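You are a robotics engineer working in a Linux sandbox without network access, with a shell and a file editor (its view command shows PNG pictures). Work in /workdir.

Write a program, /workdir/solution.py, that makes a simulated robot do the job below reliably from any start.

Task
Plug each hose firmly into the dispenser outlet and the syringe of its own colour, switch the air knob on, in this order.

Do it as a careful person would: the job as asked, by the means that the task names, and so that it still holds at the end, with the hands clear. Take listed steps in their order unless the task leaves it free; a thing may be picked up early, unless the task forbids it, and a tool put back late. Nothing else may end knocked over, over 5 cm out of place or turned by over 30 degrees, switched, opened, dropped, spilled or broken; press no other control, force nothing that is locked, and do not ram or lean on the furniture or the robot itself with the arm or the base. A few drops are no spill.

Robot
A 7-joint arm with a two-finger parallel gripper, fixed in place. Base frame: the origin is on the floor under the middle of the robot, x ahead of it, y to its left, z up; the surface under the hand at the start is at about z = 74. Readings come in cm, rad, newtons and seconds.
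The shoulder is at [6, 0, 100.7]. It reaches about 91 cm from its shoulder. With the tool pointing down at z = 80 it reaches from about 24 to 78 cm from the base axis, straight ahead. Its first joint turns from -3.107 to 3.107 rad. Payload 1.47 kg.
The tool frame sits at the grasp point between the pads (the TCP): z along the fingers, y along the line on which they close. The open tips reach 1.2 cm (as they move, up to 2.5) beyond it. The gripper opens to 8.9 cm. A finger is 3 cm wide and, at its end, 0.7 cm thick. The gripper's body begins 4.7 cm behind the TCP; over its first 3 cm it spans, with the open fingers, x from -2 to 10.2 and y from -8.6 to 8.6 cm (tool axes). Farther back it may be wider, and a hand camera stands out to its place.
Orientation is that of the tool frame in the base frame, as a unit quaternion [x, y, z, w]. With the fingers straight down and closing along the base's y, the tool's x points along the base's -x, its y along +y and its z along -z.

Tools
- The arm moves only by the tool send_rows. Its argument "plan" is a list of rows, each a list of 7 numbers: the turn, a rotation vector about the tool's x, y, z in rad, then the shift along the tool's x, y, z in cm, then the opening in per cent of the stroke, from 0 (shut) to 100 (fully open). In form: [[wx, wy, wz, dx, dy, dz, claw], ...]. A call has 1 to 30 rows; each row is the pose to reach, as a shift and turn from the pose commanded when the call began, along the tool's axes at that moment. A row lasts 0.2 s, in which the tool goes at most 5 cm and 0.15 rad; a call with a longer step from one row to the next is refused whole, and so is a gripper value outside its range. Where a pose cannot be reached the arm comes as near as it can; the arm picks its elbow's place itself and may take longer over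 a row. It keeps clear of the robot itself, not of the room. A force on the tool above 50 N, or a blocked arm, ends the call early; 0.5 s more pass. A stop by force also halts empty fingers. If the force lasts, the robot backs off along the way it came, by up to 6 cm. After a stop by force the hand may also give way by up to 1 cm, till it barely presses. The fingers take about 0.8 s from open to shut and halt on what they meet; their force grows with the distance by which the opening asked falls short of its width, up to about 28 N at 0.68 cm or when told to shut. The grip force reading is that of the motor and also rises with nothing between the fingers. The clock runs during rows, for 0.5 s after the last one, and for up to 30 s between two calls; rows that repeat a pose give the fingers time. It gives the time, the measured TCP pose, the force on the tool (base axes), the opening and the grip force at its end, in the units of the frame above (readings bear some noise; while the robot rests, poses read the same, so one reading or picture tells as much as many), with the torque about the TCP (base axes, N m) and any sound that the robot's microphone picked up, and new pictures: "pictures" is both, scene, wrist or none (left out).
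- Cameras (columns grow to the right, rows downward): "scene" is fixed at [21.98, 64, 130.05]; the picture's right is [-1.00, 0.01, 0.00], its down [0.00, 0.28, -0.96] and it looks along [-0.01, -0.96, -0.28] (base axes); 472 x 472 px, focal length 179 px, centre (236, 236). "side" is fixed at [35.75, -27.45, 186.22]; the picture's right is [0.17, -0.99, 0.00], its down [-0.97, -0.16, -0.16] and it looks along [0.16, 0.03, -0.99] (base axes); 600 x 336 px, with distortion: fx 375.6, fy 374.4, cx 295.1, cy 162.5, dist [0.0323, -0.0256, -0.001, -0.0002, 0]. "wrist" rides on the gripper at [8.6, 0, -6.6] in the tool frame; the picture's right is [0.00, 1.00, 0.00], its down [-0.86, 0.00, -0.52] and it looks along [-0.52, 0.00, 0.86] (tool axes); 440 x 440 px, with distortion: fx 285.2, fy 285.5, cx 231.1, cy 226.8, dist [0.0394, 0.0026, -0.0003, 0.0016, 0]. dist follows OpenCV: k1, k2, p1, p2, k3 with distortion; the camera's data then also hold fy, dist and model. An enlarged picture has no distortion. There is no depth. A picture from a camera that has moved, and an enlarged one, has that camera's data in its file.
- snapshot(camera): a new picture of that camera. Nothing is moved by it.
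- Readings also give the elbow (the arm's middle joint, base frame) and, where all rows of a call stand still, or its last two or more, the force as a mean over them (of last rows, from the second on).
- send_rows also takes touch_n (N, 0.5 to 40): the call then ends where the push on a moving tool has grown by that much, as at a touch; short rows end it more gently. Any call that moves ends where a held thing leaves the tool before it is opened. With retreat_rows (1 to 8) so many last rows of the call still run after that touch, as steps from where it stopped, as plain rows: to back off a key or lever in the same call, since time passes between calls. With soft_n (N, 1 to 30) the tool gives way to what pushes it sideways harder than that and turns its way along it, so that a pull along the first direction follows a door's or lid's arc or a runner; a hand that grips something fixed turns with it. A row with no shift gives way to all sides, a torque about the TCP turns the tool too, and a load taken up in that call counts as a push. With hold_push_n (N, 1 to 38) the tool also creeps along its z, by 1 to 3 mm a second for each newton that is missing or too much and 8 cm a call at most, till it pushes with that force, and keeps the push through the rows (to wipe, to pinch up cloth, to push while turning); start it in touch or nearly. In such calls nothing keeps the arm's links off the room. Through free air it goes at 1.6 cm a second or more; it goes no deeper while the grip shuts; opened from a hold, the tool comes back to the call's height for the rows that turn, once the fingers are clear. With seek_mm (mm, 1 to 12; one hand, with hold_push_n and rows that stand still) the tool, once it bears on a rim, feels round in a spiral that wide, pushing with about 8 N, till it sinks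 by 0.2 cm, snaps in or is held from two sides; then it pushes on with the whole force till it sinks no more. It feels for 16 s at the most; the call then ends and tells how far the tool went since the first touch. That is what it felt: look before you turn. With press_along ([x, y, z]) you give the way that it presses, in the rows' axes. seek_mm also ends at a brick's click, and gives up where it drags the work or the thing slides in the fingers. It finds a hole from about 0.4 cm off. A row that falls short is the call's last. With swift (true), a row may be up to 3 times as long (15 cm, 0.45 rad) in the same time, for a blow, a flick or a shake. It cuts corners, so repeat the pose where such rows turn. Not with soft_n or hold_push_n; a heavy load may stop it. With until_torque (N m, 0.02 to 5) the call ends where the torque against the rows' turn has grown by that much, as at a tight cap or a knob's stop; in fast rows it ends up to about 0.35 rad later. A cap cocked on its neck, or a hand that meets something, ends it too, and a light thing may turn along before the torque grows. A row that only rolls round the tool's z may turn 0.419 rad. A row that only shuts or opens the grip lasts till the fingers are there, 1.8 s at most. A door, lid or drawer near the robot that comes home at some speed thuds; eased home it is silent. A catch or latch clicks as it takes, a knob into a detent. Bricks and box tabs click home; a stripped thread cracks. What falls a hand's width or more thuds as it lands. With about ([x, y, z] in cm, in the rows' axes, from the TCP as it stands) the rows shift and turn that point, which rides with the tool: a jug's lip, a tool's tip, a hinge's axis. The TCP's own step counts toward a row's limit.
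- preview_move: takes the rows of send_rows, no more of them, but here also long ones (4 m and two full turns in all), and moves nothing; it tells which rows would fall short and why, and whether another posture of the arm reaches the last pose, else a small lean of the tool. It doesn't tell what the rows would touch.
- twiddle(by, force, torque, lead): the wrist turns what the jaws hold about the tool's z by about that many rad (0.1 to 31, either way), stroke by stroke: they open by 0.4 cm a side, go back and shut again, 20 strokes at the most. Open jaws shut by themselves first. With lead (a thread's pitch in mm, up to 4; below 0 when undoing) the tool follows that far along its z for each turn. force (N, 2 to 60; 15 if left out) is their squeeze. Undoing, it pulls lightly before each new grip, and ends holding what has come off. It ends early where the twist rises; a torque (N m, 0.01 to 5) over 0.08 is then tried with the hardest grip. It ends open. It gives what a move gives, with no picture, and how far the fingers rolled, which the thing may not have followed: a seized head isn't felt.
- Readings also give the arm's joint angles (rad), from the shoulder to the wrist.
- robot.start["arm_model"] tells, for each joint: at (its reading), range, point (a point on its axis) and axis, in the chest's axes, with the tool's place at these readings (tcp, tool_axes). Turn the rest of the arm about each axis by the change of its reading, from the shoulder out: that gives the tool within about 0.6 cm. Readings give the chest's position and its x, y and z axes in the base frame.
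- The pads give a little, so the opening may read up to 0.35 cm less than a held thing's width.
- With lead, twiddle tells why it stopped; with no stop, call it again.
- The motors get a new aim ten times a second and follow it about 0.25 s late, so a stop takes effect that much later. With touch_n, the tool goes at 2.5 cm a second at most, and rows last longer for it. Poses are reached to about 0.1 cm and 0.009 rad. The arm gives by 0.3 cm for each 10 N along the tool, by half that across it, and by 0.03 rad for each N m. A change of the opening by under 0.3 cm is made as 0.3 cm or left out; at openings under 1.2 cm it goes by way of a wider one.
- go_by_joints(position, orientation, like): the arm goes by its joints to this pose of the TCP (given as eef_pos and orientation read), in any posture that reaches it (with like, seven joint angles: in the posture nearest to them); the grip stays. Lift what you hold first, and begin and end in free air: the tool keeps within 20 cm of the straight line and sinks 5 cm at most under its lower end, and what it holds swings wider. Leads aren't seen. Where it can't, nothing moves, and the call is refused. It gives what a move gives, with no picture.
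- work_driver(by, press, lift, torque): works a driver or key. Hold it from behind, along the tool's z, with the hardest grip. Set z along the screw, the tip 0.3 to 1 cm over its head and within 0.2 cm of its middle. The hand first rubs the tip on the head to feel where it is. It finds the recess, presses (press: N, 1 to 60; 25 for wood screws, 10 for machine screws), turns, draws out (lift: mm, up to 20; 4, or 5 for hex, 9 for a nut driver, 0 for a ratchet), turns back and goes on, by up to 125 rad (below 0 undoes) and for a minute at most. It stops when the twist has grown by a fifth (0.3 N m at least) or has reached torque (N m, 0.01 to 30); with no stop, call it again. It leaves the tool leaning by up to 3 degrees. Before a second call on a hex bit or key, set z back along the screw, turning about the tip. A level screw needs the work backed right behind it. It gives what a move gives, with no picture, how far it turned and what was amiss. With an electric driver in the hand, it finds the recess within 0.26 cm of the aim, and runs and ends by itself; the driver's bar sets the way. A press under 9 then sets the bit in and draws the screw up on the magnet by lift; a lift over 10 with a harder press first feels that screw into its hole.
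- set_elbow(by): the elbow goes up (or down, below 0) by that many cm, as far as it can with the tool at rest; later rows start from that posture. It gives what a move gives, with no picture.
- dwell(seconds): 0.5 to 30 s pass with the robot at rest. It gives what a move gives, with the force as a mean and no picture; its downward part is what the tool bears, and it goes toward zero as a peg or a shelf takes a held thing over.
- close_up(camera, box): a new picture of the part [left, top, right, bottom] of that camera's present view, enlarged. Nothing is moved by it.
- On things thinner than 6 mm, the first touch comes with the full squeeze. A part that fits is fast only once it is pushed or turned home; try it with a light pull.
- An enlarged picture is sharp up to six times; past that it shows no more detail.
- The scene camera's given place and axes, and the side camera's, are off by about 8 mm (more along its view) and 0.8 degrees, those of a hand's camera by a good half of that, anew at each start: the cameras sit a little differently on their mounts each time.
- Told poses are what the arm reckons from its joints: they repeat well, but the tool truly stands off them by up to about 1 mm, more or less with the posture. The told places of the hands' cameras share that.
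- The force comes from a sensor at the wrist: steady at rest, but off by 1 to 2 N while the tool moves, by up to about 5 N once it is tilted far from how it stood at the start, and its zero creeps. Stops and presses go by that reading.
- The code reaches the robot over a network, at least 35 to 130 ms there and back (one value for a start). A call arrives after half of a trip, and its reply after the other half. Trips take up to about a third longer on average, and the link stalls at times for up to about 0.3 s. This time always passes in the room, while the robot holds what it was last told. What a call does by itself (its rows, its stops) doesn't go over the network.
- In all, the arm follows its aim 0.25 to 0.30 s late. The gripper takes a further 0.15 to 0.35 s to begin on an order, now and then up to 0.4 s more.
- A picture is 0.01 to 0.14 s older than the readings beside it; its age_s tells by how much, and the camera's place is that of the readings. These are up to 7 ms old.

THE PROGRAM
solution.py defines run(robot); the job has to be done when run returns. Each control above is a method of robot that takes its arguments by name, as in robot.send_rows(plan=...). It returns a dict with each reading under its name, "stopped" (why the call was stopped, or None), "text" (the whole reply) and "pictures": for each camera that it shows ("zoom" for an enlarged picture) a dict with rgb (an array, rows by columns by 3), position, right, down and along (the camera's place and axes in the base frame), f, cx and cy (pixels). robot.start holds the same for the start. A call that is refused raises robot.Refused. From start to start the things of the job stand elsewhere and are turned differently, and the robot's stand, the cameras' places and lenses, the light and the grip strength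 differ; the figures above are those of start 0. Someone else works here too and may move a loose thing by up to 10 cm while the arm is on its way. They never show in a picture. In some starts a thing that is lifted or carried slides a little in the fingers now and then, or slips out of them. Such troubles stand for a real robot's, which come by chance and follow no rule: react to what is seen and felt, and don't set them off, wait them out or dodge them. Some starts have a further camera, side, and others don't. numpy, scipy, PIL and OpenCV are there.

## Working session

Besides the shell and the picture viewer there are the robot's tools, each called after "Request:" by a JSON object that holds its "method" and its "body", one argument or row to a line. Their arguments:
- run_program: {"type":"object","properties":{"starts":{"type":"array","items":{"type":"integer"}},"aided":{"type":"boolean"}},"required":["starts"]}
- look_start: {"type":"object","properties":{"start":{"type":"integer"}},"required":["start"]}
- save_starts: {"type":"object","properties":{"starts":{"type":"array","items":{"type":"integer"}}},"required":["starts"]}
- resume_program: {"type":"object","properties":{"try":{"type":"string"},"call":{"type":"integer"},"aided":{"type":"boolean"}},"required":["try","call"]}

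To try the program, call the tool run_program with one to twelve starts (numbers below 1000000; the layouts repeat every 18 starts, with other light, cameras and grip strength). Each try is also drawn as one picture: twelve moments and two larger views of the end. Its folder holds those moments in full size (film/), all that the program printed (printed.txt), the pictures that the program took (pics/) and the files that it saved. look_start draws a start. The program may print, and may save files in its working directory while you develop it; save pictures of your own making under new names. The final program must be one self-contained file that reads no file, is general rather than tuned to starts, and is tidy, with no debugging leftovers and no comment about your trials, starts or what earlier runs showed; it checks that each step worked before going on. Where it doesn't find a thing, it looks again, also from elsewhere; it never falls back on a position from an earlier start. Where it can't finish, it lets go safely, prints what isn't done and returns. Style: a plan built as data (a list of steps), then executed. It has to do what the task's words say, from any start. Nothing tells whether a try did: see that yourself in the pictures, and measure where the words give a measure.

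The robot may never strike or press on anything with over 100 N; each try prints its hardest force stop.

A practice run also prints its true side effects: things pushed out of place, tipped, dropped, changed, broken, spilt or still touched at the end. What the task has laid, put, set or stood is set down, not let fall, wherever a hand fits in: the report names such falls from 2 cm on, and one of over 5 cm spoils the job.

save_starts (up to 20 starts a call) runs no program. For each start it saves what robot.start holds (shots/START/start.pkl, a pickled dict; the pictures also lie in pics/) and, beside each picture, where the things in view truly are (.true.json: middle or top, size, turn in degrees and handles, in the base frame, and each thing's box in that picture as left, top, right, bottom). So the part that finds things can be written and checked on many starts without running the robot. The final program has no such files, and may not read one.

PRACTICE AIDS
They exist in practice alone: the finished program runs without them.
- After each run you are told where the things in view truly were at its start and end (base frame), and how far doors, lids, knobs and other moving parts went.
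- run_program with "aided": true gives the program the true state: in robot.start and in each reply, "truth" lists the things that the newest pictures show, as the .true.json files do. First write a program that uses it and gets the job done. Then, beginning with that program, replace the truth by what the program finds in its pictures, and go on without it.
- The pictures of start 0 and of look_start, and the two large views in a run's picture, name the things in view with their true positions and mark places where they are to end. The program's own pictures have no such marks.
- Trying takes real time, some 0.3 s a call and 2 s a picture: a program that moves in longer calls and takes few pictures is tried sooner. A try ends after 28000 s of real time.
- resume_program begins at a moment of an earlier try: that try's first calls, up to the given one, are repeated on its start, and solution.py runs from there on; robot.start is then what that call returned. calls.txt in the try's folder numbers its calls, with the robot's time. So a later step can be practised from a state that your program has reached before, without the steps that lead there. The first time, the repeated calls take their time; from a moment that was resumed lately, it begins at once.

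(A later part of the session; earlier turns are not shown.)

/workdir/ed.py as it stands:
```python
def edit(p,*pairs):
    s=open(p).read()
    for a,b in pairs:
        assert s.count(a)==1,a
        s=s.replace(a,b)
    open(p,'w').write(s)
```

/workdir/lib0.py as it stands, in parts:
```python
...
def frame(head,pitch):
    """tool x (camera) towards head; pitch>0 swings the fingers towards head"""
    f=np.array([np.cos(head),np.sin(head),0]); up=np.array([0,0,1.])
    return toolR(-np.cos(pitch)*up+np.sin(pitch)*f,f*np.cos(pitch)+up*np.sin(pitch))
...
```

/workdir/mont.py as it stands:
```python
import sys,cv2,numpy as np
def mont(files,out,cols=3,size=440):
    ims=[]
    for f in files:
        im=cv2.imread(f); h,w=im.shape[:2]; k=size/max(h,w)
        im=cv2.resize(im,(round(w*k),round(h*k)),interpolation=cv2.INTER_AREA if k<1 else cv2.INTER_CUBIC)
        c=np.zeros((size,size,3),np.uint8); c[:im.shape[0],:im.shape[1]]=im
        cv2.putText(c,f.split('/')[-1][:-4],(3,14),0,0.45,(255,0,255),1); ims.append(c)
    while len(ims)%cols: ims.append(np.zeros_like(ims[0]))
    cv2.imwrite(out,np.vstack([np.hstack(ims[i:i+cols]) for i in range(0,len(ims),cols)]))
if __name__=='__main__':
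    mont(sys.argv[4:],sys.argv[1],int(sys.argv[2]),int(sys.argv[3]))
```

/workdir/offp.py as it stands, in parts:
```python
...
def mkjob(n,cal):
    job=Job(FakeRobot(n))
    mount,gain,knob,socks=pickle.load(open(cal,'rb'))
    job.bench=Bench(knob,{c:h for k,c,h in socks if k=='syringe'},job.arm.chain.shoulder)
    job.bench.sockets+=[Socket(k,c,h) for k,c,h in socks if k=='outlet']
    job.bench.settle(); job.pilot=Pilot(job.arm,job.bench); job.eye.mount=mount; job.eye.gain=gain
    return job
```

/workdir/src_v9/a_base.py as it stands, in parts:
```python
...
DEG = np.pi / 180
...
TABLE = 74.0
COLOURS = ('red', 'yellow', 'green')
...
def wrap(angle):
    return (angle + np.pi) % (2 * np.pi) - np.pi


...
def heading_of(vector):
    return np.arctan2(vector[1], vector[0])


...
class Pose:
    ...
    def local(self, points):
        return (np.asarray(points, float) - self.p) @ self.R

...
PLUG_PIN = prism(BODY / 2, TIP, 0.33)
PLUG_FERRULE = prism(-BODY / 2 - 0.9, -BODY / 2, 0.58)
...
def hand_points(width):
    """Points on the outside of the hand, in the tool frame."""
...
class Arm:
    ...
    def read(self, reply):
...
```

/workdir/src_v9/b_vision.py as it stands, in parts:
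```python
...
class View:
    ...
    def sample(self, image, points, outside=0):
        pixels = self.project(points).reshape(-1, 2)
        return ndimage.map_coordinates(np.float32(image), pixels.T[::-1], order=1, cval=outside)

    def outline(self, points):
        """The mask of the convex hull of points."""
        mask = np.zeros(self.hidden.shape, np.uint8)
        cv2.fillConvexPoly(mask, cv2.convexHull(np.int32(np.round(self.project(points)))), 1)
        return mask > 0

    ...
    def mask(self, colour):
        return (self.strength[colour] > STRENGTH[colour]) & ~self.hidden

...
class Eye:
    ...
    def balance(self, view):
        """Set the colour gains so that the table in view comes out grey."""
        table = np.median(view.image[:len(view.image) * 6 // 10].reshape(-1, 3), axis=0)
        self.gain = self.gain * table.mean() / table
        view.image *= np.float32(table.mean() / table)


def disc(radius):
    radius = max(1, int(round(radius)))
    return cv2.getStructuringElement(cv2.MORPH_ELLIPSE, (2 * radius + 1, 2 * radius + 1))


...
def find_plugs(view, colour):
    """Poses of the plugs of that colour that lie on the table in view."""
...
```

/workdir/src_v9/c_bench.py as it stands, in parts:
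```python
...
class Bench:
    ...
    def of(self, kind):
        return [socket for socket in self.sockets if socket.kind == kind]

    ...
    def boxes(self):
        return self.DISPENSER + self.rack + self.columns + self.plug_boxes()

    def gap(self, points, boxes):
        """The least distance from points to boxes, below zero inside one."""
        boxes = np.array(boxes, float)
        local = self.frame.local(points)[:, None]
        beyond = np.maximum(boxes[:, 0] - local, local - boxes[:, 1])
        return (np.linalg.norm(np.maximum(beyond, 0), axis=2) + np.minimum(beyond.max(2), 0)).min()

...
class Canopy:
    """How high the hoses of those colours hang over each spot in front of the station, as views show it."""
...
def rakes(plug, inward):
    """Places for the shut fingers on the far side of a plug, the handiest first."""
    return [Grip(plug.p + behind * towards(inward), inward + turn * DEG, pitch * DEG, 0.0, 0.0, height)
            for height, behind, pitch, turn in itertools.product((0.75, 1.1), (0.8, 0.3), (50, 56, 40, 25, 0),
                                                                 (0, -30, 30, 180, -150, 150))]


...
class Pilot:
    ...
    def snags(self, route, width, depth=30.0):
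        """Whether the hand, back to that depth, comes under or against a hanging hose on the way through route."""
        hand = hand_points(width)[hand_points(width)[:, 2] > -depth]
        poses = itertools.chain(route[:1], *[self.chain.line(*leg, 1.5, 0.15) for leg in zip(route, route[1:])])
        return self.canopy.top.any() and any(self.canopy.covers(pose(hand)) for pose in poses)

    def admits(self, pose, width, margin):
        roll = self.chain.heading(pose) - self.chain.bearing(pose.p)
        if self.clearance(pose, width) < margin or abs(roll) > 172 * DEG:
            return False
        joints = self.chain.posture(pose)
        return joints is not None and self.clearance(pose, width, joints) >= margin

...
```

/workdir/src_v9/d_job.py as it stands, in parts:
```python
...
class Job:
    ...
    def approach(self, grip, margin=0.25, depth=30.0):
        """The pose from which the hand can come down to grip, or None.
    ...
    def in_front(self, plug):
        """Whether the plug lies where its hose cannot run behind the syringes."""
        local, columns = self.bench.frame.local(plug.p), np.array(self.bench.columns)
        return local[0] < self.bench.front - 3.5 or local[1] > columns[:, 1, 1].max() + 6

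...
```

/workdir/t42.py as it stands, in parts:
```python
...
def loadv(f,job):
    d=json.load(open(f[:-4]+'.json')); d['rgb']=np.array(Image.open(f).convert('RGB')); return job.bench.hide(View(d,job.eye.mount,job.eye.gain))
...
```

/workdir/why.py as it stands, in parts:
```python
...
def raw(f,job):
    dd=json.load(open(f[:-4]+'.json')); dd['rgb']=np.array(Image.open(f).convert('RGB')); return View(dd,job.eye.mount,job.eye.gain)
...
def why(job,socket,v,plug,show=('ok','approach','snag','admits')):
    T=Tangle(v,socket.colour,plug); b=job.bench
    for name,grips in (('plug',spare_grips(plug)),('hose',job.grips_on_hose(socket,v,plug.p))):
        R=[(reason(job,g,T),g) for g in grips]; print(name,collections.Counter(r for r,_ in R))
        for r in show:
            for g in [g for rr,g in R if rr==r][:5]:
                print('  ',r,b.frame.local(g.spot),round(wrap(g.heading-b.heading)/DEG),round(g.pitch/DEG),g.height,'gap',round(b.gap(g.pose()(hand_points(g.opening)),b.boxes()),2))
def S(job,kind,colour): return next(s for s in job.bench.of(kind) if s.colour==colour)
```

View /workdir/m.png

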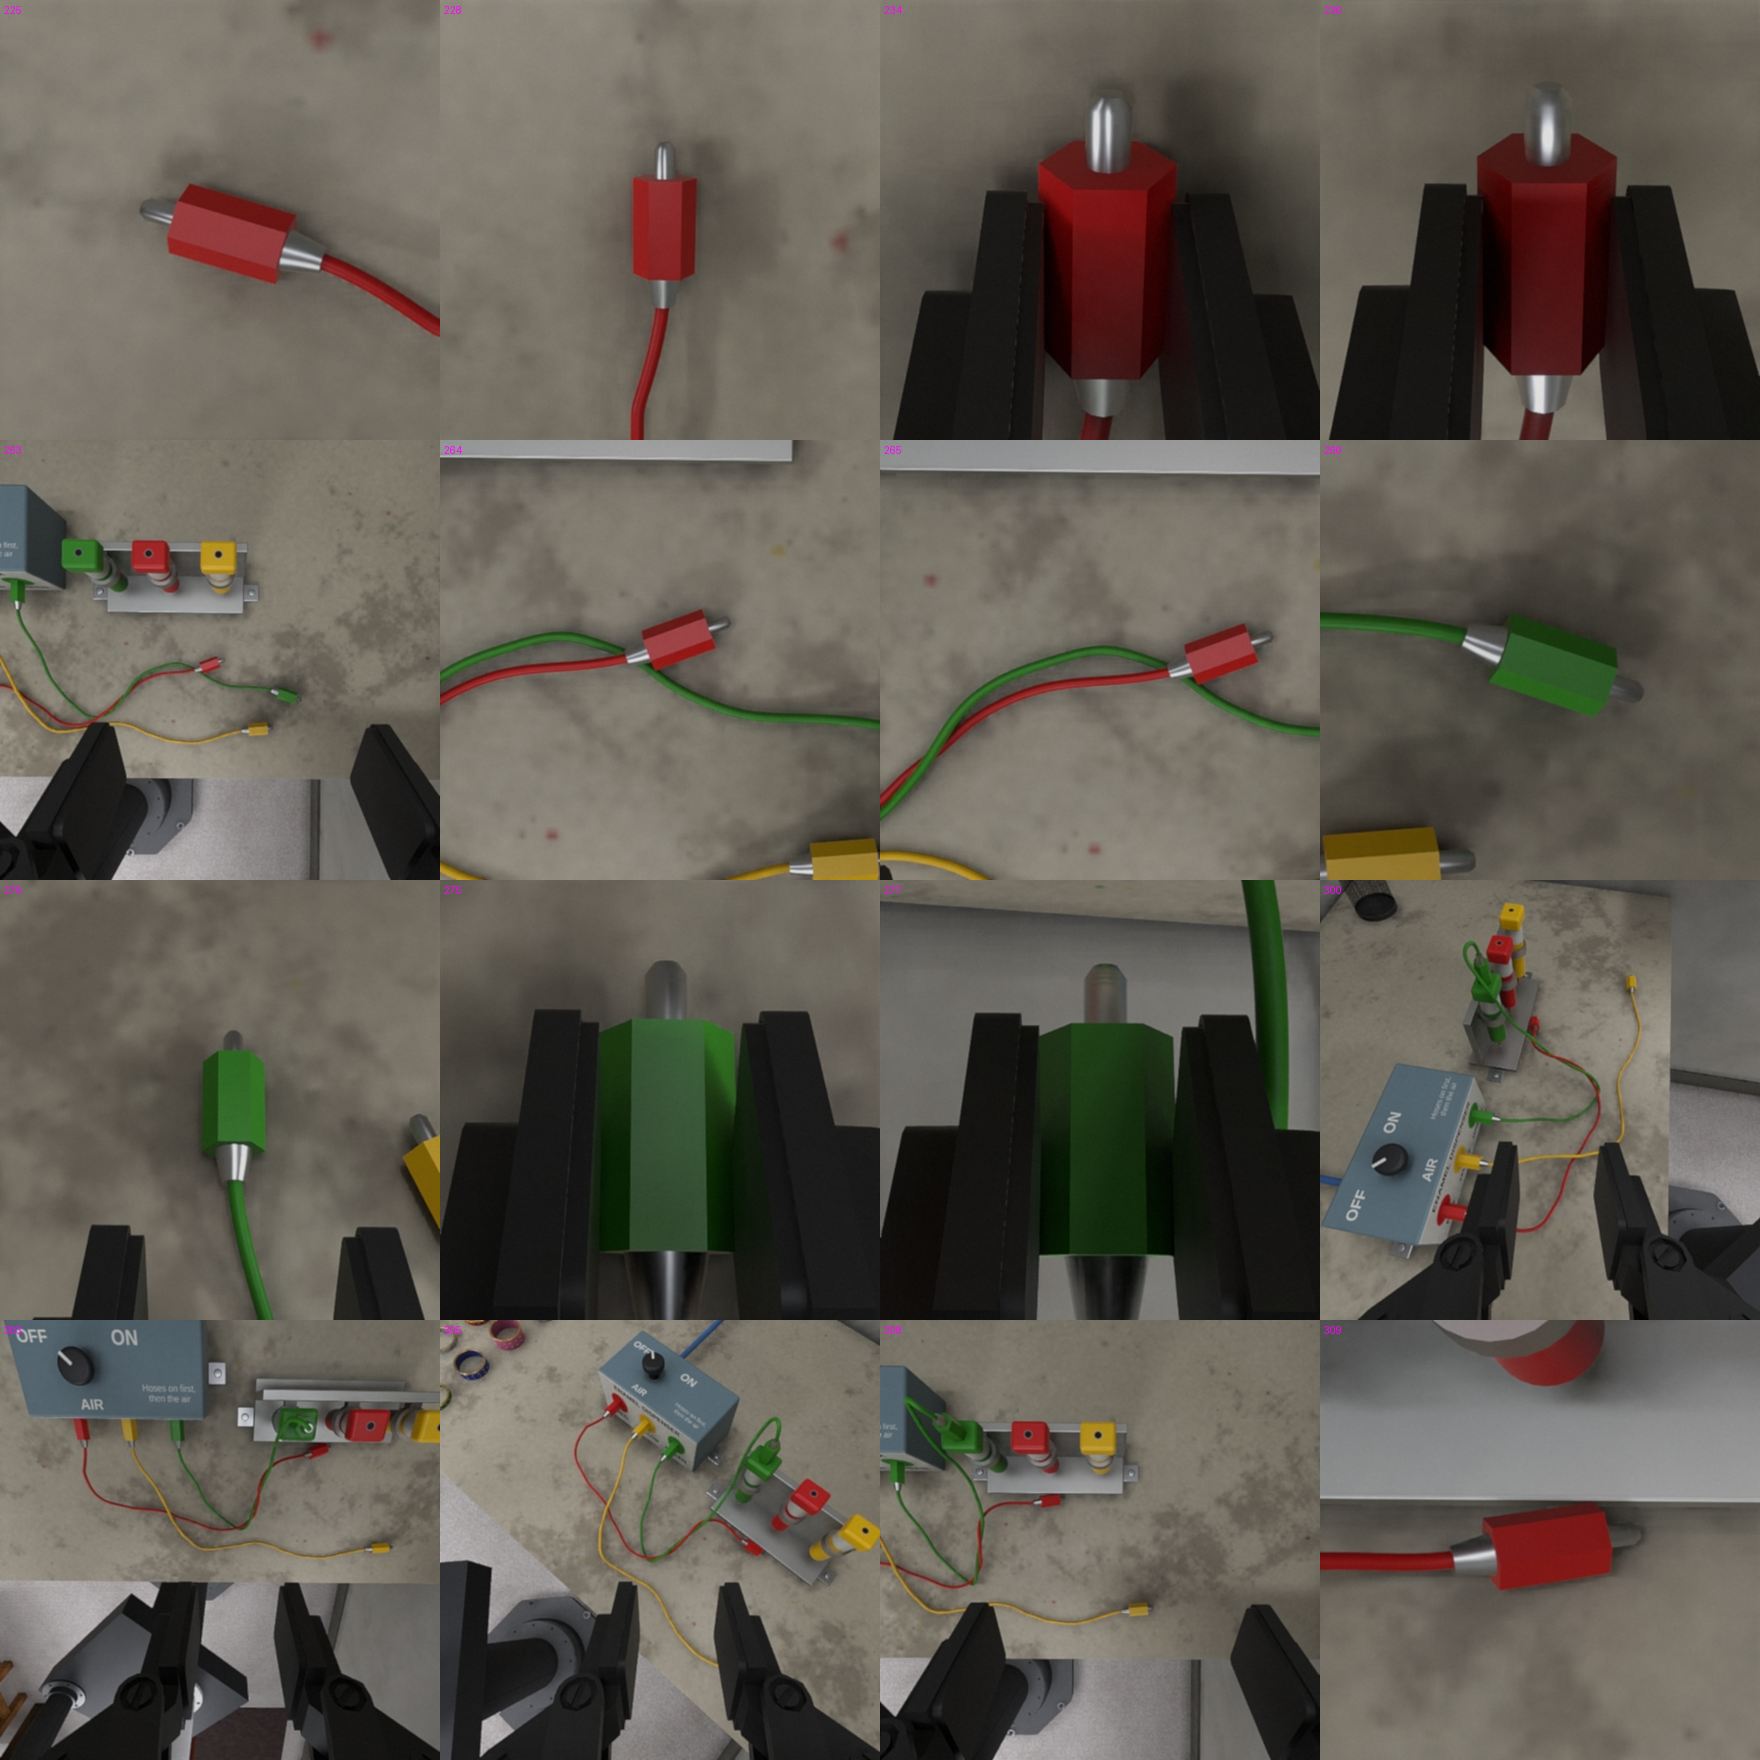

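```bash
cd /workdir && cat src/b_vision.py
```

```text
# ---------------------------------------------------------------------------- seeing

STRENGTH = {'red': 0.25, 'yellow': 0.28, 'green': 0.15, 'blue': 0.2}


def camera_pose(picture):
    axes = np.column_stack([picture['right'], picture['down'], picture['along']])
    return Pose(np.array(picture['position'], float), spin(spin_of(axes)))


class View:
    """One picture without distortion, and the camera that took it."""

    def __init__(self, picture, mount, gain):
        self.image = cv2.GaussianBlur(np.asarray(picture['rgb'], np.float32), (0, 0), 0.7) * np.float32(gain)
        self.focal = picture['f']
        self.centre = np.array([picture['cx'], picture['cy']]) - 0.5
        self.told = camera_pose(picture)
        self.camera = self.told.varied(mount)
        self.hidden = np.zeros(self.image.shape[:2], bool)

    def project(self, points):
        local = self.camera.local(points)
        return self.focal * local[..., :2] / np.maximum(local[..., 2:], 0.5) + self.centre

    def rays(self, pixels):
        flat = (np.asarray(pixels, float) - self.centre) / self.focal
        rays = np.concatenate([flat, np.ones_like(flat[..., :1])], -1) @ self.camera.R.T
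        return rays / np.linalg.norm(rays, axis=-1, keepdims=True)

    def on_level(self, pixels, height):
        rays = self.rays(pixels)
        return self.camera.p + rays * (height - self.camera.p[2]) / np.minimum(rays[..., 2:], -1e-3)

    def scale(self, point):
        """Pixels per cm at point."""
        return self.focal / max(self.camera.local(point)[2], 0.5)

    def sample(self, image, points, outside=0):
        pixels = self.project(points).reshape(-1, 2)
        return ndimage.map_coordinates(np.float32(image), pixels.T[::-1], order=1, cval=outside)

    def outline(self, points):
        """The mask of the convex hull of points."""
        mask = np.zeros(self.hidden.shape, np.uint8)
        cv2.fillConvexPoly(mask, cv2.convexHull(np.int32(np.round(self.project(points)))), 1)
        return mask > 0

    @cached_property
    def chroma(self):
        red, green, blue = np.moveaxis(self.image, 2, 0)
        off_yellow = 2 * np.maximum(0, 0.6 * red - green) + 3 * np.maximum(0, green - red)
        return {'red': red - np.maximum(green, blue) - np.abs(green - blue),
                'yellow': np.minimum(red, green) - blue - off_yellow,
                'green': green - np.maximum(red, blue),
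                'blue': blue - red}

    @cached_property
    def strength(self):
        return {colour: chroma / (self.image.max(2) + 12) for colour, chroma in self.chroma.items()}

    def mask(self, colour):
        return (self.strength[colour] > STRENGTH[colour]) & ~self.hidden

    @cached_property
    def clutter(self):
        return np.any([self.mask(colour) for colour in COLOURS], axis=0)

    @cached_property
    def table_scale(self):
        return self.scale(self.on_level(np.array(self.hidden.shape) / 2, TABLE + FLAT))

    def bridged(self, colour):
        """The mask of that colour, carried on under the hoses that cross it."""
        mask = self.mask(colour)
        closed = cv2.morphologyEx(np.uint8(mask), cv2.MORPH_CLOSE, disc(0.55 * self.table_scale)) > 0
        return mask | closed & ndimage.binary_dilation(self.clutter & ~mask, iterations=3)

    def fill_glare(self, colour, width):
        """Carry that colour across washed-out stripes of that many pixels."""
        self.strength[colour] = ndimage.grey_closing(self.strength[colour] * ~self.hidden, size=(1, int(width) | 1))

    def thick(self, mask, scale=None):
        """What in mask is thicker than a hose, on the table or at that scale."""
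        return cv2.morphologyEx(np.uint8(mask), cv2.MORPH_OPEN, disc(0.42 * (scale or self.table_scale))) > 0

    def hide_hose(self, colour, point):
        """Blank out the hose of that colour round a plug at point."""
        mask, scale = self.mask(colour), self.scale(point)
        plug = cv2.dilate(np.uint8(self.thick(mask, scale)), disc(0.6 * scale))
        self.hidden |= cv2.dilate(np.uint8(mask), disc(2)) > plug


class Eye:
    """The wrist camera."""

    def __init__(self, arm):
        picture = arm.robot.start['pictures']['wrist']
        self.arm = arm
        self.seat = arm.pose.inverse() * camera_pose(picture)
        self.lens = View(picture, np.zeros(6), np.ones(3))
        self.mount = np.zeros(6)
        self.gain = np.ones(3)

    def aimed(self, target, distance, axes, above=0.0):
        """The hand's pose that shows target at that distance, and that angle above the middle."""
        sight = self.seat([0, -distance * np.sin(above), distance * np.cos(above)])
        return Pose(target - axes @ sight, axes)

    def hand_in(self, view):
        """Where the hand stood when view was taken."""
        return view.told * self.seat.inverse()

    def look(self, points=None, margin=3.0):
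        """A picture of points with that margin round them, or of the whole view."""
        size = min(self.lens.hidden.shape)
        middle, half = np.full(2, size / 2), size // 2 - 1
        if points is not None:
            self.lens.camera = (self.arm.pose * self.seat).varied(self.mount)
            pixels = self.lens.project(points).reshape(-1, 2)
            spread = np.ptp(pixels, axis=0).max() / 2 + margin * self.lens.scale(np.reshape(points, (-1, 3)).mean(0))
            half = int(np.clip(spread, size / 12, half))
            middle = np.clip((pixels.min(0) + pixels.max(0)) / 2, half, size - half)
        left, top = int(middle[0] - half), int(middle[1] - half)
        reply = self.arm.robot.close_up(camera='wrist', box=[left, top, left + 2 * half, top + 2 * half])
        self.truth = reply.get('truth')  # DEV
        return View(reply['pictures']['zoom'], self.mount, self.gain)

    def balance(self, view):
        """Set the colour gains so that the table in view comes out grey."""
        table = np.median(view.image[:len(view.image) * 6 // 10].reshape(-1, 3), axis=0)
        self.gain = self.gain * table.mean() / table
        view.image *= np.float32(table.mean() / table)


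def disc(radius):
    radius = max(1, int(round(radius)))
    return cv2.getStructuringElement(cv2.MORPH_ELLIPSE, (2 * radius + 1, 2 * radius + 1))


def blobs(mask, least):
    """The pixels (column, row) of each patch of mask that has that many."""
    labels, _ = ndimage.label(mask)
    groups = ndimage.value_indices(labels, ignore_value=0).values()
    return [np.column_stack([columns, rows]) for rows, columns in groups if len(rows) >= least]


def find_holes(view, colour):
    """Middles of the uncoloured spots that lie within that colour, the largest first."""
    chroma, found = view.chroma[colour], []
    vivid = view.mask(colour) & (chroma > 0.55 * ndimage.grey_closing(chroma, size=int(view.focal / 25) | 1))
    for pixels in blobs(ndimage.binary_fill_holes(vivid) & ~vivid, 3):
        (left, top), (right, bottom) = np.maximum(pixels.min(0) - 6, 0), pixels.max(0) + 7
        patch = chroma[top:bottom, left:right]
        core = np.zeros(patch.shape, bool)
        core[pixels[:, 1] - top, pixels[:, 0] - left] = True
        near = ndimage.binary_dilation(core, iterations=2)
        around = ndimage.binary_dilation(near, iterations=2) & ~near
        weight = np.clip(1.6 - 2 * patch / max(np.median(patch[around]), 1), 0, 1) * near
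        if vivid[top:bottom, left:right][around].mean() > 0.85 and weight.sum() > 2:
            row, column = ndimage.center_of_mass(weight)
            found.append((weight.sum(), np.array([column + left, row + top])))
    return [middle for _, middle in sorted(found, key=lambda hole: -hole[0])]


def find_knobs(view):
    """Outlines of dark round things that stand on something blue, the largest first."""
    scale = view.focal / max(view.camera.p[2] - TABLE - 10, 10)
    brightness, found = view.image.max(2), []
    for top in blobs(view.mask('blue'), 25 * scale ** 2):
        face = np.zeros(brightness.shape, np.uint8)
        cv2.fillConvexPoly(face, cv2.convexHull(np.int32(top)), 1)
        dark = face * (brightness < 0.62 * np.median(brightness[top[:, 1], top[:, 0]])) * ~view.mask('blue')
        dark = cv2.morphologyEx(dark, cv2.MORPH_CLOSE, disc(0.25 * scale))
        dark = cv2.morphologyEx(dark, cv2.MORPH_OPEN, disc(0.4 * scale))
        for pixels in blobs(dark, 2.5 * scale ** 2):
            middle, sides, _ = cv2.minAreaRect(np.float32(pixels))
            if max(sides) < min(1.5 * min(sides), 5 * scale):
                found.append((np.array(middle), max(sides) / 2))
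    return sorted(found, key=lambda knob: -knob[1])


def crossing(sightings):
    """The point nearest to the rays of (view, pixel) pairs, and by how much they miss it."""
    origins = np.array([view.camera.p for view, _ in sightings])
    across = np.array([np.eye(3) - np.outer(*[view.rays(pixel)] * 2) for view, pixel in sightings])
    point = np.linalg.lstsq(across.sum(0), np.einsum('nij,nj->i', across, origins), rcond=None)[0]
    return point, np.linalg.norm(np.einsum('nij,nj->ni', across, point - origins), axis=1).max()


def triangulate(sightings):
    """All points above the table on which two sightings from different places agree, best first."""
    found = []
    for pair in itertools.combinations(sightings, 2):
        if np.linalg.norm(pair[0][0].camera.p - pair[1][0].camera.p) > 7:
            point, miss = crossing(pair)
            if miss < 0.9 and TABLE + 2 < point[2] < TABLE + 25:
                found.append((miss, point))
    return [point for _, point in sorted(found, key=lambda pair: pair[0])]


def row_of_three(candidates):
    """One point of each colour such that the three stand in a level row, or None."""
    for points in itertools.product(*[candidates[colour][:8] for colour in COLOURS]):
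        points = np.array(points)
        extents = np.linalg.svd(points - points.mean(0), compute_uv=False)
        gaps = np.linalg.norm(points - np.roll(points, 1, axis=0), axis=1)
        if np.ptp(points[:, 2]) < 2.0 and extents[1] < 1.3 and gaps.min() > 3 and gaps.max() < 25:
            return dict(zip(COLOURS, points))
    return None


def adjust(sightings, points):
    """Fit the camera's mount and two level rows of points to (view, index, pixel) sightings.

    The misses of one view share an offset, for the hand truly stands a little off its told pose.
    """
    same = np.array([[one is other for one, *_ in sightings] for other, *_ in sightings], float)
    share = same.sum(1, keepdims=True)
    doubt = np.array([[0.02 if view.scale(points[index]) < 12 else 0.01] for view, index, _ in sightings])

    def residuals(values):
        for view in {view for view, *_ in sightings}:
            view.camera = view.told.varied(values[:6])
        places = values[6:].reshape(-1, 3)
        misses = np.array([(view.project(places[i]) - pixel) / view.scale(places[i]) for view, i, pixel in sightings])
        offsets = same @ misses / share
        return np.r_[((misses - offsets) / doubt).ravel(), (offsets / np.sqrt(share)).ravel() / 0.05,
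                     np.diff(places[:, 2].reshape(2, -1)).ravel() / 0.01, values[:3] / 0.4, values[3:6] / 0.008]

    values = least_squares(residuals, np.r_[np.zeros(6), np.ravel(points)], loss='soft_l1', f_scale=2).x
    return values[:6], values[6:].reshape(-1, 3)


def depth_inside(view, points, pixels):
    """How many pixels each pixel lies within the picture of the hull of points."""
    shown = view.project(points)
    hull = shown[cv2.convexHull(np.float32(shown), returnPoints=False)[:, 0]]
    edges = np.roll(hull, -1, axis=0) - hull
    normals = np.column_stack([-edges[:, 1], edges[:, 0]]) / (np.linalg.norm(edges, axis=1, keepdims=True) + 1e-9)
    return (pixels @ normals.T - (hull * normals).sum(1)).min(1)


def fit_plug(view, colour, guess, spread):
    """Fit a plug's body to the colour in view. Gives its pose and how well the two overlap (0 to 1).

    spread is the doubt in guess along and about its axes.
    """
    scale = view.scale(guess.p)
    coloured = np.clip(view.strength[colour] / STRENGTH[colour] - 0.5, 0, 1)
    covers = [PLUG_PIN, PLUG_TAIL] + [PLUG_FERRULE] * bool(guess.local(view.camera.p)[0] < -BODY)
    stride = max(1, int(scale / 40))
    unknown = view.hidden | ndimage.binary_dilation(view.clutter & ~view.mask(colour), iterations=2)
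    grid = np.argwhere(~unknown[::stride, ::stride])[:, ::-1] * stride
    grid = grid[np.linalg.norm(grid - view.project(guess.p), axis=1) < 3.5 * scale]
    change, blur = np.zeros(6), 2.0
    for band, slack in ((1.0, 0.12), (0.5, 0.05), (0.25, 0.02), (0.12, 0.015)):
        pose = guess.varied(change)
        telling = np.all([depth_inside(view, pose(cover), grid) < 0 for cover in covers], axis=0)
        pixels = grid[telling & (np.abs(depth_inside(view, pose(PLUG_BODY), grid)) < max(band * scale, 3))]
        if len(pixels) < 20:
            return pose, 0.0
        seen = coloured[pixels[:, 1], pixels[:, 0]]
        weight = 2 * np.sqrt(blur / scale) * stride / (scale * max(slack, 0.4 / scale))

        def residuals(values):
            depth = depth_inside(view, guess.varied(values)(PLUG_BODY), pixels) / blur
            return np.r_[weight * (np.clip(0.5 + depth, 0, 1) - seen) * np.sqrt(1 + np.abs(depth)), values / spread]

        change = least_squares(residuals, change, x_scale=np.minimum(spread, 0.1), max_nfev=15, ftol=1e-4).x
    pose = guess.varied(change)
    depth = depth_inside(view, pose(PLUG_BODY), grid[telling])
    seen = coloured[grid[telling, 1], grid[telling, 0]] > 0.5
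    return pose, (seen & (depth > 0)).sum() / max(1, ((depth > 0) | seen & (depth > -0.4 * scale)).sum())


def lying(centre, heading, tilt=0.0):
    """The pose of a plug on the table: flat, or nose down by tilt (up, below zero)."""
    height = max(FLAT * np.cos(tilt) + BODY / 2 * abs(np.sin(tilt)), 0.25 * np.cos(tilt) + TIP * np.sin(tilt))
    return Pose(np.r_[centre[:2], TABLE + height], spin(heading * UP) @ spin([0, tilt, 0]))


def tilt_of(plug):
    return -np.arcsin(plug.R[2, 0])


def fit_resting(views, colour, plug):
    """How plug rests in these close views, for a hose may lift either of its ends. The last view places it."""
    options = []
    for tilt in np.r_[0:41:2, -28:-7:4] * DEG:
        guess = lying(plug.p, heading_of(plug.R[:, 0]), tilt)
        fits = [fit_plug(view, colour, guess, np.array([0.5, 0.5, 0.02, 0.1, 0.002, 0.3])) for view in views]
        match, pose = np.mean([match for _, match in fits]), fits[-1][0]
        options.append((match - 0.015 * (tilt != 0), lying(pose.p, heading_of(pose.R[:, 0]), tilt)))
        if options[0][0] > 0.98:
            break
    note('   resting', round(options[0][0], 3), [(round(o[0], 3), round(tilt_of(o[1]) / DEG)) for o in [max(options, key=lambda o: o[0])]])  # DEV
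    return max(options, key=lambda option: option[0])[1]


@lru_cache(maxsize=12)
def find_plugs(view, colour):
    """Poses of the plugs of that colour that lie on the table in view."""
    mask, found = view.mask(colour), []
    behind = np.array([[-x, y, -0.2] for x in np.arange(2.4, 3.5, 0.1) for y in np.arange(-0.6, 0.7, 0.1)])
    for pixels in blobs(view.thick(view.bridged(colour)), 1.2 * view.table_scale ** 2):
        points = view.on_level(pixels, TABLE + FLAT)
        length = np.linalg.svd(points - points.mean(0), full_matrices=False)[2][0]
        guess = max((lying(points.mean(0), heading_of(side * length)) for side in (1, -1)),
                    key=lambda pose: view.sample(mask, pose(behind)).mean())
        pose, match = fit_plug(view, colour, guess, np.array([1, 1, 0.06, 0.1, 0.04, 0.5]))
        hose = view.sample(mask, pose(behind)).mean(), view.sample(mask, pose(behind * [-1, 1, 1])).mean()
        note('    blob', colour, pose.p, round(heading_of(pose.R[:, 0]) / DEG), 'overlap', round(match, 2), np.array(hose))  # DEV
        if match > 0.78 and max(hose) > 0.06 and abs(pose.p[2] - TABLE - FLAT) < 1.5:
            found.append(pose if hose[0] >= hose[1] else pose.varied(np.r_[np.zeros(5), np.pi]))
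    return found


def find_hose(view, colour):
    """(point, heading) along the lone stretches of that colour's hose on the table."""
    mask, found = view.mask(colour), []
    for pixels in blobs(view.bridged(colour), 20):
        points = view.on_level(pixels[mask[pixels[:, 1], pixels[:, 0]]], TABLE + HOSE / 2)
        if len(points) < 20 or np.ptp(points, axis=0).max() < 8:
            continue
        for index in np.unique(np.round(points[:, :2] / 1.2), axis=0, return_index=True)[1]:
            near = points[np.linalg.norm(points - points[index], axis=1) < 1.3]
            if len(near) >= 12:
                _, extents, axes = np.linalg.svd(near - near.mean(0), full_matrices=False)
                extents = extents / np.sqrt(len(near))
                if extents[0] > 0.55 and extents[1] < 0.21:
                    found.append((near.mean(0), heading_of(axes[0])))
    return found


def find_meetings(view, one, other):
    """Points on the table where the hoses of two colours touch or cross."""
    near = [ndimage.binary_dilation(view.mask(colour), disc(0.45 * view.table_scale)) for colour in (one, other)]
    return view.on_level(np.argwhere(near[0] & near[1])[:, ::-1], TABLE + HOSE)


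def find_crossings(view, under, over):
    """Points on the table where the hose of one colour is cut in two by the other."""
    beside = ndimage.binary_dilation(view.mask(over), disc(0.3 * view.table_scale))
    hose = view.mask(under) & ~ndimage.binary_dilation(view.thick(view.mask(under)), disc(0.4 * view.table_scale))
    pieces = [pixels[beside[pixels[:, 1], pixels[:, 0]]] for pixels in blobs(hose, 0.3 * view.table_scale ** 2)]
    ends, found = [view.on_level(pixels, TABLE + HOSE) for pixels in pieces if len(pixels)], []
    for one, other in itertools.combinations(ends, 2):
        gaps = np.linalg.norm(one[:, None] - other, axis=2)
        span = np.linspace(one[gaps.min(1).argmin()], other[gaps.min(0).argmin()], 30)
        cover = {colour: view.sample(view.mask(colour), span).mean() for colour in COLOURS if colour != under}
        if gaps.min() < 4 and cover[over] > 0.15 and cover[over] == max(cover.values()):
            found.append(span[0])
    return found


def carve(views, colour, points):
    """Which of the points have that colour in all views that show them, and in two at least."""
    votes = np.zeros(len(points))
    for view in views:
        reach = disc(0.3 * view.scale(points.mean(0)))
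        vote = np.where(view.clutter | (view.image.max(2) < 45), 0, -len(views))
        vote[ndimage.binary_dilation(view.mask(colour), reach)] = 1
        votes += view.sample(vote, points)
    return votes > 1.5
```

```bash
cd /workdir && cat t42.py | head -50; ls runs | grep -E "start(2|20|38|56|74|92|110|128|146)$"; sed -n 1,60p src/a_base.py
```

```text
import json,sys,glob,re
from PIL import Image
exec(open('offp.py').read())
np.set_printoptions(precision=1,suppress=True,linewidth=200)
def loadv(f,job):
    d=json.load(open(f[:-4]+'.json')); d['rgb']=np.array(Image.open(f).convert('RGB')); return job.bench.hide(View(d,job.eye.mount,job.eye.gain))
def pics(d):
    calls=[l.split() for l in open(d+'/calls.txt') if re.match(r'\d+ ',l)]
    ts=[float(c[1]) for c in calls if c[3]=='close_up']; fs=sorted(glob.glob(d+'/pics/*zoom.png'),key=lambda f:int(f.split('/')[-1].split('_')[0]))
    return list(zip(ts[-len(fs):],fs))
if __name__=='__main__':
  for d in sorted(glob.glob('runs/03[3456]_*')+glob.glob('runs/042_*')):
    n=int(d.split('start')[1])%18; job=mkjob(n,d+'/cal.pkl'); P=pics(d); t=None; k=0
    for l in open(d+'/log.txt'):
        m=re.match(r'([\d.]+) free',l)
        if m: t=float(m[1]); k=0
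        m=re.match(r'\s+crossings (\w+) (\w+) \[(.*?)\] \[.*?\] (.*)',l)
        if m:
            k+=1; i=min(range(len(P)),key=lambda i:abs(P[i][0]-t-0.05))
            while json.load(open(P[i][1][:-4]+'.json'))['f']>300: i-=1
            while json.load(open(P[i+1][1][:-4]+'.json'))['f']<300: i+=1
            v=loadv(P[i+k][1],job); p=job.bench.frame(np.array(m[3].split(),float))
            new=[np.array([np.linalg.norm(c-p) for c in find_crossings(v,*pair)]) for pair in ((m[2],m[1]),(m[1],m[2]))]
            print(d[5:],t,P[i+k][1].split('/')[-1],m[1],m[2],m[4],'->',*new)
003_start2
020_start2
021_start2
023_start20
035_start38
036_start56
043_start92
045_start110
045_start92
048_start74
055_start128
059_start146
"""Plug three hoses between an enamel dispenser and its syringes, then switch the air on.

Lengths are in cm, angles in rad and forces in N. Everything is found with the wrist camera.
"""
import itertools
from contextlib import suppress
from dataclasses import dataclass, replace
from functools import cached_property, lru_cache

import cv2
import numpy as np
from scipy import ndimage
from scipy.optimize import least_squares
from scipy.spatial.transform import Rotation
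import pickle, time  # DEV
np.set_printoptions(precision=2, suppress=True, linewidth=200)  # DEV
def note(*a):  # DEV
    with open('log.txt', 'a') as f: print(*a, file=f)  # DEV

DEG = np.pi / 180
UP = np.array([0.0, 0.0, 1.0])
TABLE = 74.0
COLOURS = ('red', 'yellow', 'green')

# A plug is a hexagonal body with a pin in front and a ferrule behind. Its x points to the pin.
BODY = 2.6
CORNER = 0.866
FLAT = 0.75
PIN = 0.95
TIP = BODY / 2 + PIN
HOSE = 0.45


class Failed(Exception):
    """A step cannot be finished."""


class Mishap(Failed):
    """A move went wrong in a way that another attempt may put right."""


class Short(Mishap):
    """The arm cannot follow a move to its end."""


# ---------------------------------------------------------------------------- geometry

def unit(vector):
    return np.asarray(vector, float) / np.linalg.norm(vector)


def wrap(angle):
    return (angle + np.pi) % (2 * np.pi) - np.pi


def spin(vector):
    return Rotation.from_rotvec(vector).as_matrix()


def spin_of(matrix):
```

```bash
cd /workdir && cp -r src src_v9b && cat offp.py && python - <<'E'
from ed import edit
edit('src/b_vision.py',
("""def find_crossings(view, under, over):
    \"\"\"Points on the table where the hose of one colour is cut in two by the other.\"\"\"
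    beside = ndimage.binary_dilation(view.mask(over), disc(0.3 * view.table_scale))
""","""def find_crossings(view, under, over):
    \"\"\"Points on the table where the hose of one colour is cut in two by the other hose or its plug.\"\"\"
    masks = {colour: view.mask(colour) for colour in COLOURS if colour != under}
    for plug, part in itertools.product(find_plugs(view, over), (PLUG_PIN, PLUG_FERRULE)):
        masks[over] |= view.outline(plug(part)) & ~view.mask(under)
    beside = ndimage.binary_dilation(masks[over], disc(0.3 * view.table_scale))
"""),
("""        cover = {colour: view.sample(view.mask(colour), span).mean() for colour in COLOURS if colour != under}
""","""        cover = {colour: view.sample(mask, span).mean() for colour, mask in masks.items()}
"""))
E
python build.py
cat > t71.py <<'E'
exec(open('why.py').read())
d='runs/059_start146'; job=mkjob(2,'runs/055_start128/cal.pkl'); b=job.bench
import time
v=raw(f'{d}/pics/263_zoom.png',job); job.eye.gain=np.ones(3); v=raw(f'{d}/pics/263_zoom.png',job); job.eye.balance(v)
for s in b.of('outlet'): s.state='home'
v=loadv(f'{d}/pics/263_zoom.png',job); plug=find_plugs(v,'red')[0]; print(b.frame.local(plug.p))
for n in (264,265):
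    c=loadv(f'{d}/pics/{n}_zoom.png',job); t=time.time()
    print(n,[[round(np.linalg.norm(x-plug.p),1) for x in find_crossings(c,*pair)] for pair in (('green','red'),('red','green'))], time.time()-t)
E
python t71.py
```

```text
import pickle, types
exec(open('src/a_base.py').read()); exec(open('src/b_vision.py').read()); exec(open('src/c_bench.py').read()); exec(open('src/d_job.py').read())
def note(*a): pass
class FakeRobot:
    class Refused(Exception): pass
    def __init__(s,n): s.start=pickle.load(open(f'shots/{n}/start.pkl','rb'))
def mkjob(n,cal):
    job=Job(FakeRobot(n))
    mount,gain,knob,socks=pickle.load(open(cal,'rb'))
    job.bench=Bench(knob,{c:h for k,c,h in socks if k=='syringe'},job.arm.chain.shoulder)
    job.bench.sockets+=[Socket(k,c,h) for k,c,h in socks if k=='outlet']
    job.bench.settle(); job.pilot=Pilot(job.arm,job.bench); job.eye.mount=mount; job.eye.gain=gain
    return job
[-14.3 -33.   74.7]
264 [[np.float64(2.4)], []] 0.33848047256469727
265 [[np.float64(2.4)], [np.float64(12.4)]] 0.32627296447753906
```

```bash
cd /workdir && sed -e "s#runs/03\[3456\]_\*')+glob.glob('runs/042_\*')#runs/05[45]_*')+glob.glob('runs/04[58]_*')#" t42.py > t72.py && grep -n "glob.glob('runs" t72.py && timeout 550 python t72.py 2>&1 | tail -90
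```

```text
12:  for d in sorted(glob.glob('runs/05[45]_*')+glob.glob('runs/04[58]_*')):
Traceback (most recent call last):
  File "/workdir/t72.py", line 13, in <module>
    n=int(d.split('start')[1])%18; job=mkjob(n,d+'/cal.pkl'); P=pics(d); t=None; k=0
                                       ~~~~~^^^^^^^^^^^^^^^^
  File "<string>", line 9, in mkjob
FileNotFoundError: [Errno 2] No such file or directory: 'runs/045_start102/cal.pkl'
```

```bash
cd /workdir && sed -i "s#    n=int(d.split('start')\[1\])%18; job#    if not glob.glob(d+'/cal.pkl'): continue\n    n=int(d.split('start')[1])%18; job#" t72.py && timeout 550 python t72.py 2>&1 | tail -90
```

```text
048_start70 272.3 216_zoom.png red green [] [15.65] -> [] [15.6]
048_start74 314.4 241_zoom.png red green [4.54] [] -> [4.5] []
048_start74 485.1 359_zoom.png yellow red [] [6.58] -> [] [6.6]
048_start89 353.5 240_zoom.png red green [] [5.88] -> [] [5.9]
048_start89 398.4 259_zoom.png red green [] [8.38] -> [] [8.4]
048_start97 355.5 249_zoom.png red green [6.81] [] -> [6.8] []
054_start120 316.2 231_zoom.png red green [] [] -> [] []
054_start120 316.2 232_zoom.png red green [] [31.53] -> [] [31.5]
054_start120 348.7 250_zoom.png red green [] [30.95] -> [] [31.]
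054_start127 508.6 330_zoom.png red green [24.06] [] -> [24.1] []
054_start127 508.6 331_zoom.png yellow green [] [] -> [] []
054_start127 508.6 333_zoom.png yellow green [] [] -> [] []
054_start127 638.5 377_zoom.png yellow red [] [4.7] -> [] [4.7]
054_start138 352.2 259_zoom.png red green [] [] -> [] []
054_start138 352.2 260_zoom.png red green [] [34.01] -> [] [34.]
054_start138 384.0 278_zoom.png red green [] [34.19] -> [] [34.2]
054_start139 278.9 214_zoom.png red green [] [] -> [] []
054_start139 309.2 232_zoom.png red green [] [] -> [] []
054_start139 309.2 233_zoom.png red green [] [] -> [] []
054_start139 346.1 251_zoom.png red green [] [] -> [] []
054_start139 346.1 252_zoom.png red green [] [] -> [] []
054_start139 346.1 253_zoom.png red green [] [34.01] -> [] [34.]
054_start139 346.1 254_zoom.png yellow green [29.86] [26.68] -> [29.9] [26.7]
054_start139 416.9 300_zoom.png yellow red [24.58] [] -> [24.6] []
054_start145 539.8 353_zoom.png red green [] [31.13] -> [] [31.1]
054_start145 539.8 354_zoom.png yellow green [] [20.83] -> [] [20.8]
054_start157 240.8 197_zoom.png red green [] [] -> [] []
054_start157 240.8 198_zoom.png red green [] [] -> [] []
054_start157 271.9 216_zoom.png red green [] [] -> [] []
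054_start157 341.7 264_zoom.png yellow red [20.73] [] -> [20.7] []
054_start75 280.4 203_zoom.png red green [] [34.63] -> [] [34.6]
054_start75 280.4 204_zoom.png yellow green [15.13] [] -> [15.1] []
054_start75 316.5 221_zoom.png red green [] [] -> [] []
054_start78 305.6 227_zoom.png red green [] [32.22] -> [] [32.2]
054_start78 305.6 228_zoom.png yellow green [] [10.21] -> [] [10.2]
054_start78 343.4 247_zoom.png red green [] [31.39] -> [] [31.4]
054_start78 343.4 248_zoom.png yellow green [] [21.84] -> [] [21.8]
054_start81 424.8 301_zoom.png red green [] [25.9] -> [] [25.9]
054_start81 424.8 302_zoom.png yellow green [] [] -> [] []
054_start81 424.8 303_zoom.png yellow green [] [17.19] -> [] [17.2]
054_start88 296.7 222_zoom.png red green [] [15.53] -> [] [15.5]
054_start94 477.9 337_zoom.png red green [] [] -> [] []
054_start94 477.9 338_zoom.png red green [] [13.5] -> [] [13.5]
055_start100 327.1 250_zoom.png red green [] [26.35] -> [] [26.3]
055_start101 294.2 216_zoom.png red green [] [] -> [] []
055_start101 294.2 217_zoom.png red green [] [] -> [] []
055_start101 294.2 218_zoom.png red green [28.79] [] -> [28.8] []
055_start101 437.0 299_zoom.png yellow red [] [] -> [] []
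055_start101 437.0 300_zoom.png yellow red [] [] -> [] []
055_start104 274.0 215_zoom.png red green [] [] -> [] [11.5]
055_start104 274.0 216_zoom.png red green [] [35.68] -> [] [35.7]
055_start106 253.6 202_zoom.png red green [] [15.45] -> [] [15.5]
055_start107 387.1 262_zoom.png red green [] [6.1] -> [] [6.1]
055_start107 428.5 281_zoom.png red green [] [8.23] -> [] [8.2]
055_start107 463.2 298_zoom.png yellow green [] [] -> [] []
055_start107 463.2 299_zoom.png yellow green [] [] -> [] []
055_start107 463.2 300_zoom.png yellow green [] [] -> [] []
055_start107 463.2 301_zoom.png yellow green [] [] -> [] []
055_start115 356.1 244_zoom.png red green [7.02] [] -> [7.] []
055_start115 469.9 307_zoom.png yellow red [] [] -> [] []
055_start115 469.9 309_zoom.png yellow red [] [] -> [] []
055_start115 469.9 310_zoom.png yellow red [] [] -> [] []
055_start115 469.9 311_zoom.png yellow red [] [] -> [] []
055_start115 469.9 312_zoom.png yellow red [31.64] [] -> [31.6] []
055_start115 523.9 335_zoom.png yellow red [] [] -> [] []
055_start115 523.9 336_zoom.png yellow red [] [] -> [] []
055_start115 523.9 337_zoom.png yellow red [] [14.76] -> [] [14.8]
055_start128 295.9 217_zoom.png red green [4.5] [] -> [4.5] []
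055_start128 462.0 314_zoom.png yellow red [] [5.08] -> [] [5.1]
055_start163 456.6 304_zoom.png red green [] [30.08] -> [] [30.1]
055_start163 456.6 305_zoom.png yellow green [] [17.8] -> [] [17.8]
055_start163 552.8 369_zoom.png yellow red [] [4.59] -> [] [4.6]
055_start175 256.9 198_zoom.png red green [] [] -> [] []
055_start175 256.9 199_zoom.png red green [] [38.08] -> [] [38.1]
055_start175 288.0 217_zoom.png red green [] [] -> [] []
055_start175 288.0 218_zoom.png red green [] [] -> [] []
055_start175 288.0 219_zoom.png red green [] [36.97] -> [] [37.]
055_start175 320.2 237_zoom.png red green [] [35.85] -> [] [35.8]
055_start175 391.6 283_zoom.png yellow red [23.67] [] -> [23.7] []
055_start195 406.3 262_zoom.png red green [] [] -> [] []
055_start195 406.3 263_zoom.png red green [] [] -> [] []
055_start195 406.3 264_zoom.png red green [27.47] [22.17] -> [27.5] [22.2]
055_start195 436.1 281_zoom.png red green [27.2] [23.01] -> [27.2] [23.]
055_start195 436.1 282_zoom.png yellow green [0.76 8.03] [] -> [0.8 8. ] []
055_start95 367.5 261_zoom.png yellow red [19.24 22.91] [] -> [19.2 22.9] []
055_start98 278.4 214_zoom.png red green [] [21.96] -> [] [22.]
055_start98 278.4 215_zoom.png yellow green [] [] -> [] []
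055_start98 278.4 216_zoom.png yellow green [] [37.31] -> [] [37.3]
055_start98 315.6 234_zoom.png red green [] [21.15] -> [] [21.1]
055_start98 315.6 235_zoom.png yellow green [] [36.9] -> [] [36.9]
```

```bash
cd /workdir && cat > t73.py <<'E'
exec(open('why.py').read())
d='runs/059_start146'; job=mkjob(2,'runs/055_start128/cal.pkl'); b=job.bench
job.eye.gain=np.ones(3); v=raw(f'{d}/pics/263_zoom.png',job); job.eye.balance(v)
for s in b.of('outlet'): s.state='home'
S(job,'syringe','green').state='home'
s=S(job,'syringe','red')
print(b.front,b.rack,b.columns)
for can,n in (((300,303,305),308),((325,327,329),332),((348,351,353),356)):
    job.pilot.canopy=Canopy(b,[raw(f'{d}/pics/{k}_zoom.png',job) for k in can],['green'])
    cv2.imwrite(f'can{n}.png', cv2.resize(np.uint8(np.clip(job.pilot.canopy.top[::-1, ::-1] - TABLE, 0, 25) * 10), None, fx=4, fy=4, interpolation=0))
    v=loadv(f'{d}/pics/{n}_zoom.png',job); plug=find_plugs(v,'red')[0]
    print('=====',n,b.frame.local(plug.p),round(wrap(heading_of(plug.R[:,0])-b.heading)/DEG),job.in_front(plug))
    why(job,s,v,plug)
    C=collections.Counter()
    for g in rakes(plug,b.heading):
        pose=g.pose(); gp=b.gap(pose(hand_points(0.0)), b.boxes())
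        C['gap' if gp<0.25 else 'snag' if job.pilot.snags([pose],0.0) else 'admit' if not job.pilot.admits(pose,0.,0.25) else 'appr' if job.approach(g) is None else 'ok']+=1
    print('rake',C)
E
python t73.py; python mont.py m.png 3 500 can308.png can332.png can356.png
```

```text
-4.74339273621819 [(array([ -8.3, -36.7,   0. ]), array([ -1.5, -17.3,  74.5])), (array([ -5.7, -38.9,   0. ]), array([ -3.1, -15.2,  74.7])), (array([ -3.2, -36.7,   0. ]), array([ -2. , -17.3,  83.6]))] [(array([ -6.1, -29.1,   0. ]), array([ -3.3, -25.7,  88.6])), (array([ -6.1, -35.6,   0. ]), array([ -3.3, -32.2,  88.6])), (array([ -6.1, -22.5,   0. ]), array([ -3.3, -19.1,  88.6]))]
===== 308 [ -7.9 -27.5  74.7] -82 False
plug Counter({'gap': 200})
hose Counter({'tangle': 53, 'ok': 46, 'snag': 10, 'gap': 1})
   ok [-19.6 -11.1  74.2] 67 0 0.1 gap 3.75
   ok [-19.6 -11.1  74.2] -113 0 0.1 gap 4.23
   ok [-19.5 -10.9  74.2] 68 0 0.1 gap 3.78
   ok [-19.5 -10.9  74.2] -112 0 0.1 gap 4.02
   ok [-19.2 -10.1  74.2] 67 0 0.1 gap 3.33
   snag [-20.  -12.8  74.2] 86 25 0.1 gap 5.54
   snag [-20.  -12.8  74.2] 86 40 0.1 gap 6.82
   snag [-20.  -12.4  74.2] 81 40 0.1 gap 6.79
   snag [-19.6 -11.1  74.2] 67 40 0.1 gap 6.7
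   snag [-19.6 -11.1  74.2] -113 40 0.1 gap 1.84
rake Counter({'gap': 120})
===== 332 [ -7.9 -24.7  74.8] -81 False
plug Counter({'gap': 200})
hose Counter({'ok': 59, 'tangle': 48, 'snag': 23})
   ok [-20.3  -8.6  74.2] -104 0 0.1 gap 3.85
   ok [-20.3  -8.6  74.2] 76 0 0.1 gap 3.85
   ok [-20.2  -8.3  74.2] -105 0 0.1 gap 3.78
   ok [-20.2  -8.3  74.2] 75 0 0.1 gap 3.78
   ok [-20.   -7.6  74.2] -107 0 0.1 gap 3.58
   snag [-20.4  -9.9  74.2] -91 0 0.1 gap 4.23
   snag [-20.4  -9.9  74.2] 89 0 0.1 gap 4.23
   snag [-20.5  -9.9  74.2] -91 0 0.1 gap 4.23
   snag [-20.5  -9.9  74.2] 89 0 0.1 gap 4.23
   snag [-20.3 -11.4  74.2] 105 25 0.1 gap 4.46
rake Counter({'gap': 118, 'snag': 2})
===== 356 [ -8.1 -18.9  74.7] -45 False
plug Counter({'gap': 200})
hose Counter()
rake Counter({'gap': 120})
```

```bash
cd /workdir && cut -c1-100 runs/059_start146/calls.txt | sed -n 235,305p | awk '{printf "%s %s %s | ", $1,$2,$4} END {print ""}'
```

```text
235 416.0 send_rows | 236 416.1 close_up | 237 423.1 send_rows | 238 423.2 close_up | 239 424.9 send_rows | 240 426.2 send_rows | 241 427.6 send_rows | 242 428.9 send_rows | 243 430.1 send_rows | 244 431.5 send_rows | 245 432.7 send_rows | 246 434.0 send_rows | 247 435.2 send_rows | 248 436.5 send_rows | 249 437.8 send_rows | 250 439.0 send_rows | 251 440.5 send_rows | 252 442.4 send_rows | 253 443.6 send_rows | 254 444.9 send_rows | 255 446.4 send_rows | 256 447.6 send_rows | 257 450.1 send_rows | 258 453.5 go_by_joints | 259 457.0 go_by_joints | 260 457.1 close_up | 261 460.9 go_by_joints | 262 461.0 close_up | 263 463.8 go_by_joints | 264 463.9 close_up | 265 466.0 go_by_joints | 266 467.7 send_rows | 267 467.8 close_up | 268 468.1 close_up | 269 481.2 send_rows | 270 485.8 go_by_joints | 271 487.3 send_rows | 272 491.4 send_rows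 | 273 493.9 send_rows | 274 495.2 send_rows | 275 496.7 send_rows | 276 502.8 send_rows | 277 504.9 send_rows | 278 506.4 send_rows | 279 508.0 send_rows | 280 510.0 send_rows | 281 511.6 go_by_joints | 282 511.8 close_up | 283 515.7 go_by_joints | 284 515.9 close_up | 285 518.7 go_by_joints | 286 518.8 close_up | 287 521.1 go_by_joints | 288 522.9 send_rows | 289 523.1 close_up | 290 523.3 close_up | 291 537.6 send_rows | 292 541.4 go_by_joints | 293 542.8 send_rows | 294 546.9 send_rows | 295 549.3 send_rows | 296 550.5 send_rows | 297 552.0 send_rows | 298 557.7 send_rows | 299 559.7 send_rows | 300 561.0 send_rows | 301 562.6 send_rows | 302 564.6 send_rows | 303 566.6 go_by_joints | 304 566.7 close_up | 305 570.5 go_by_joints | 
```

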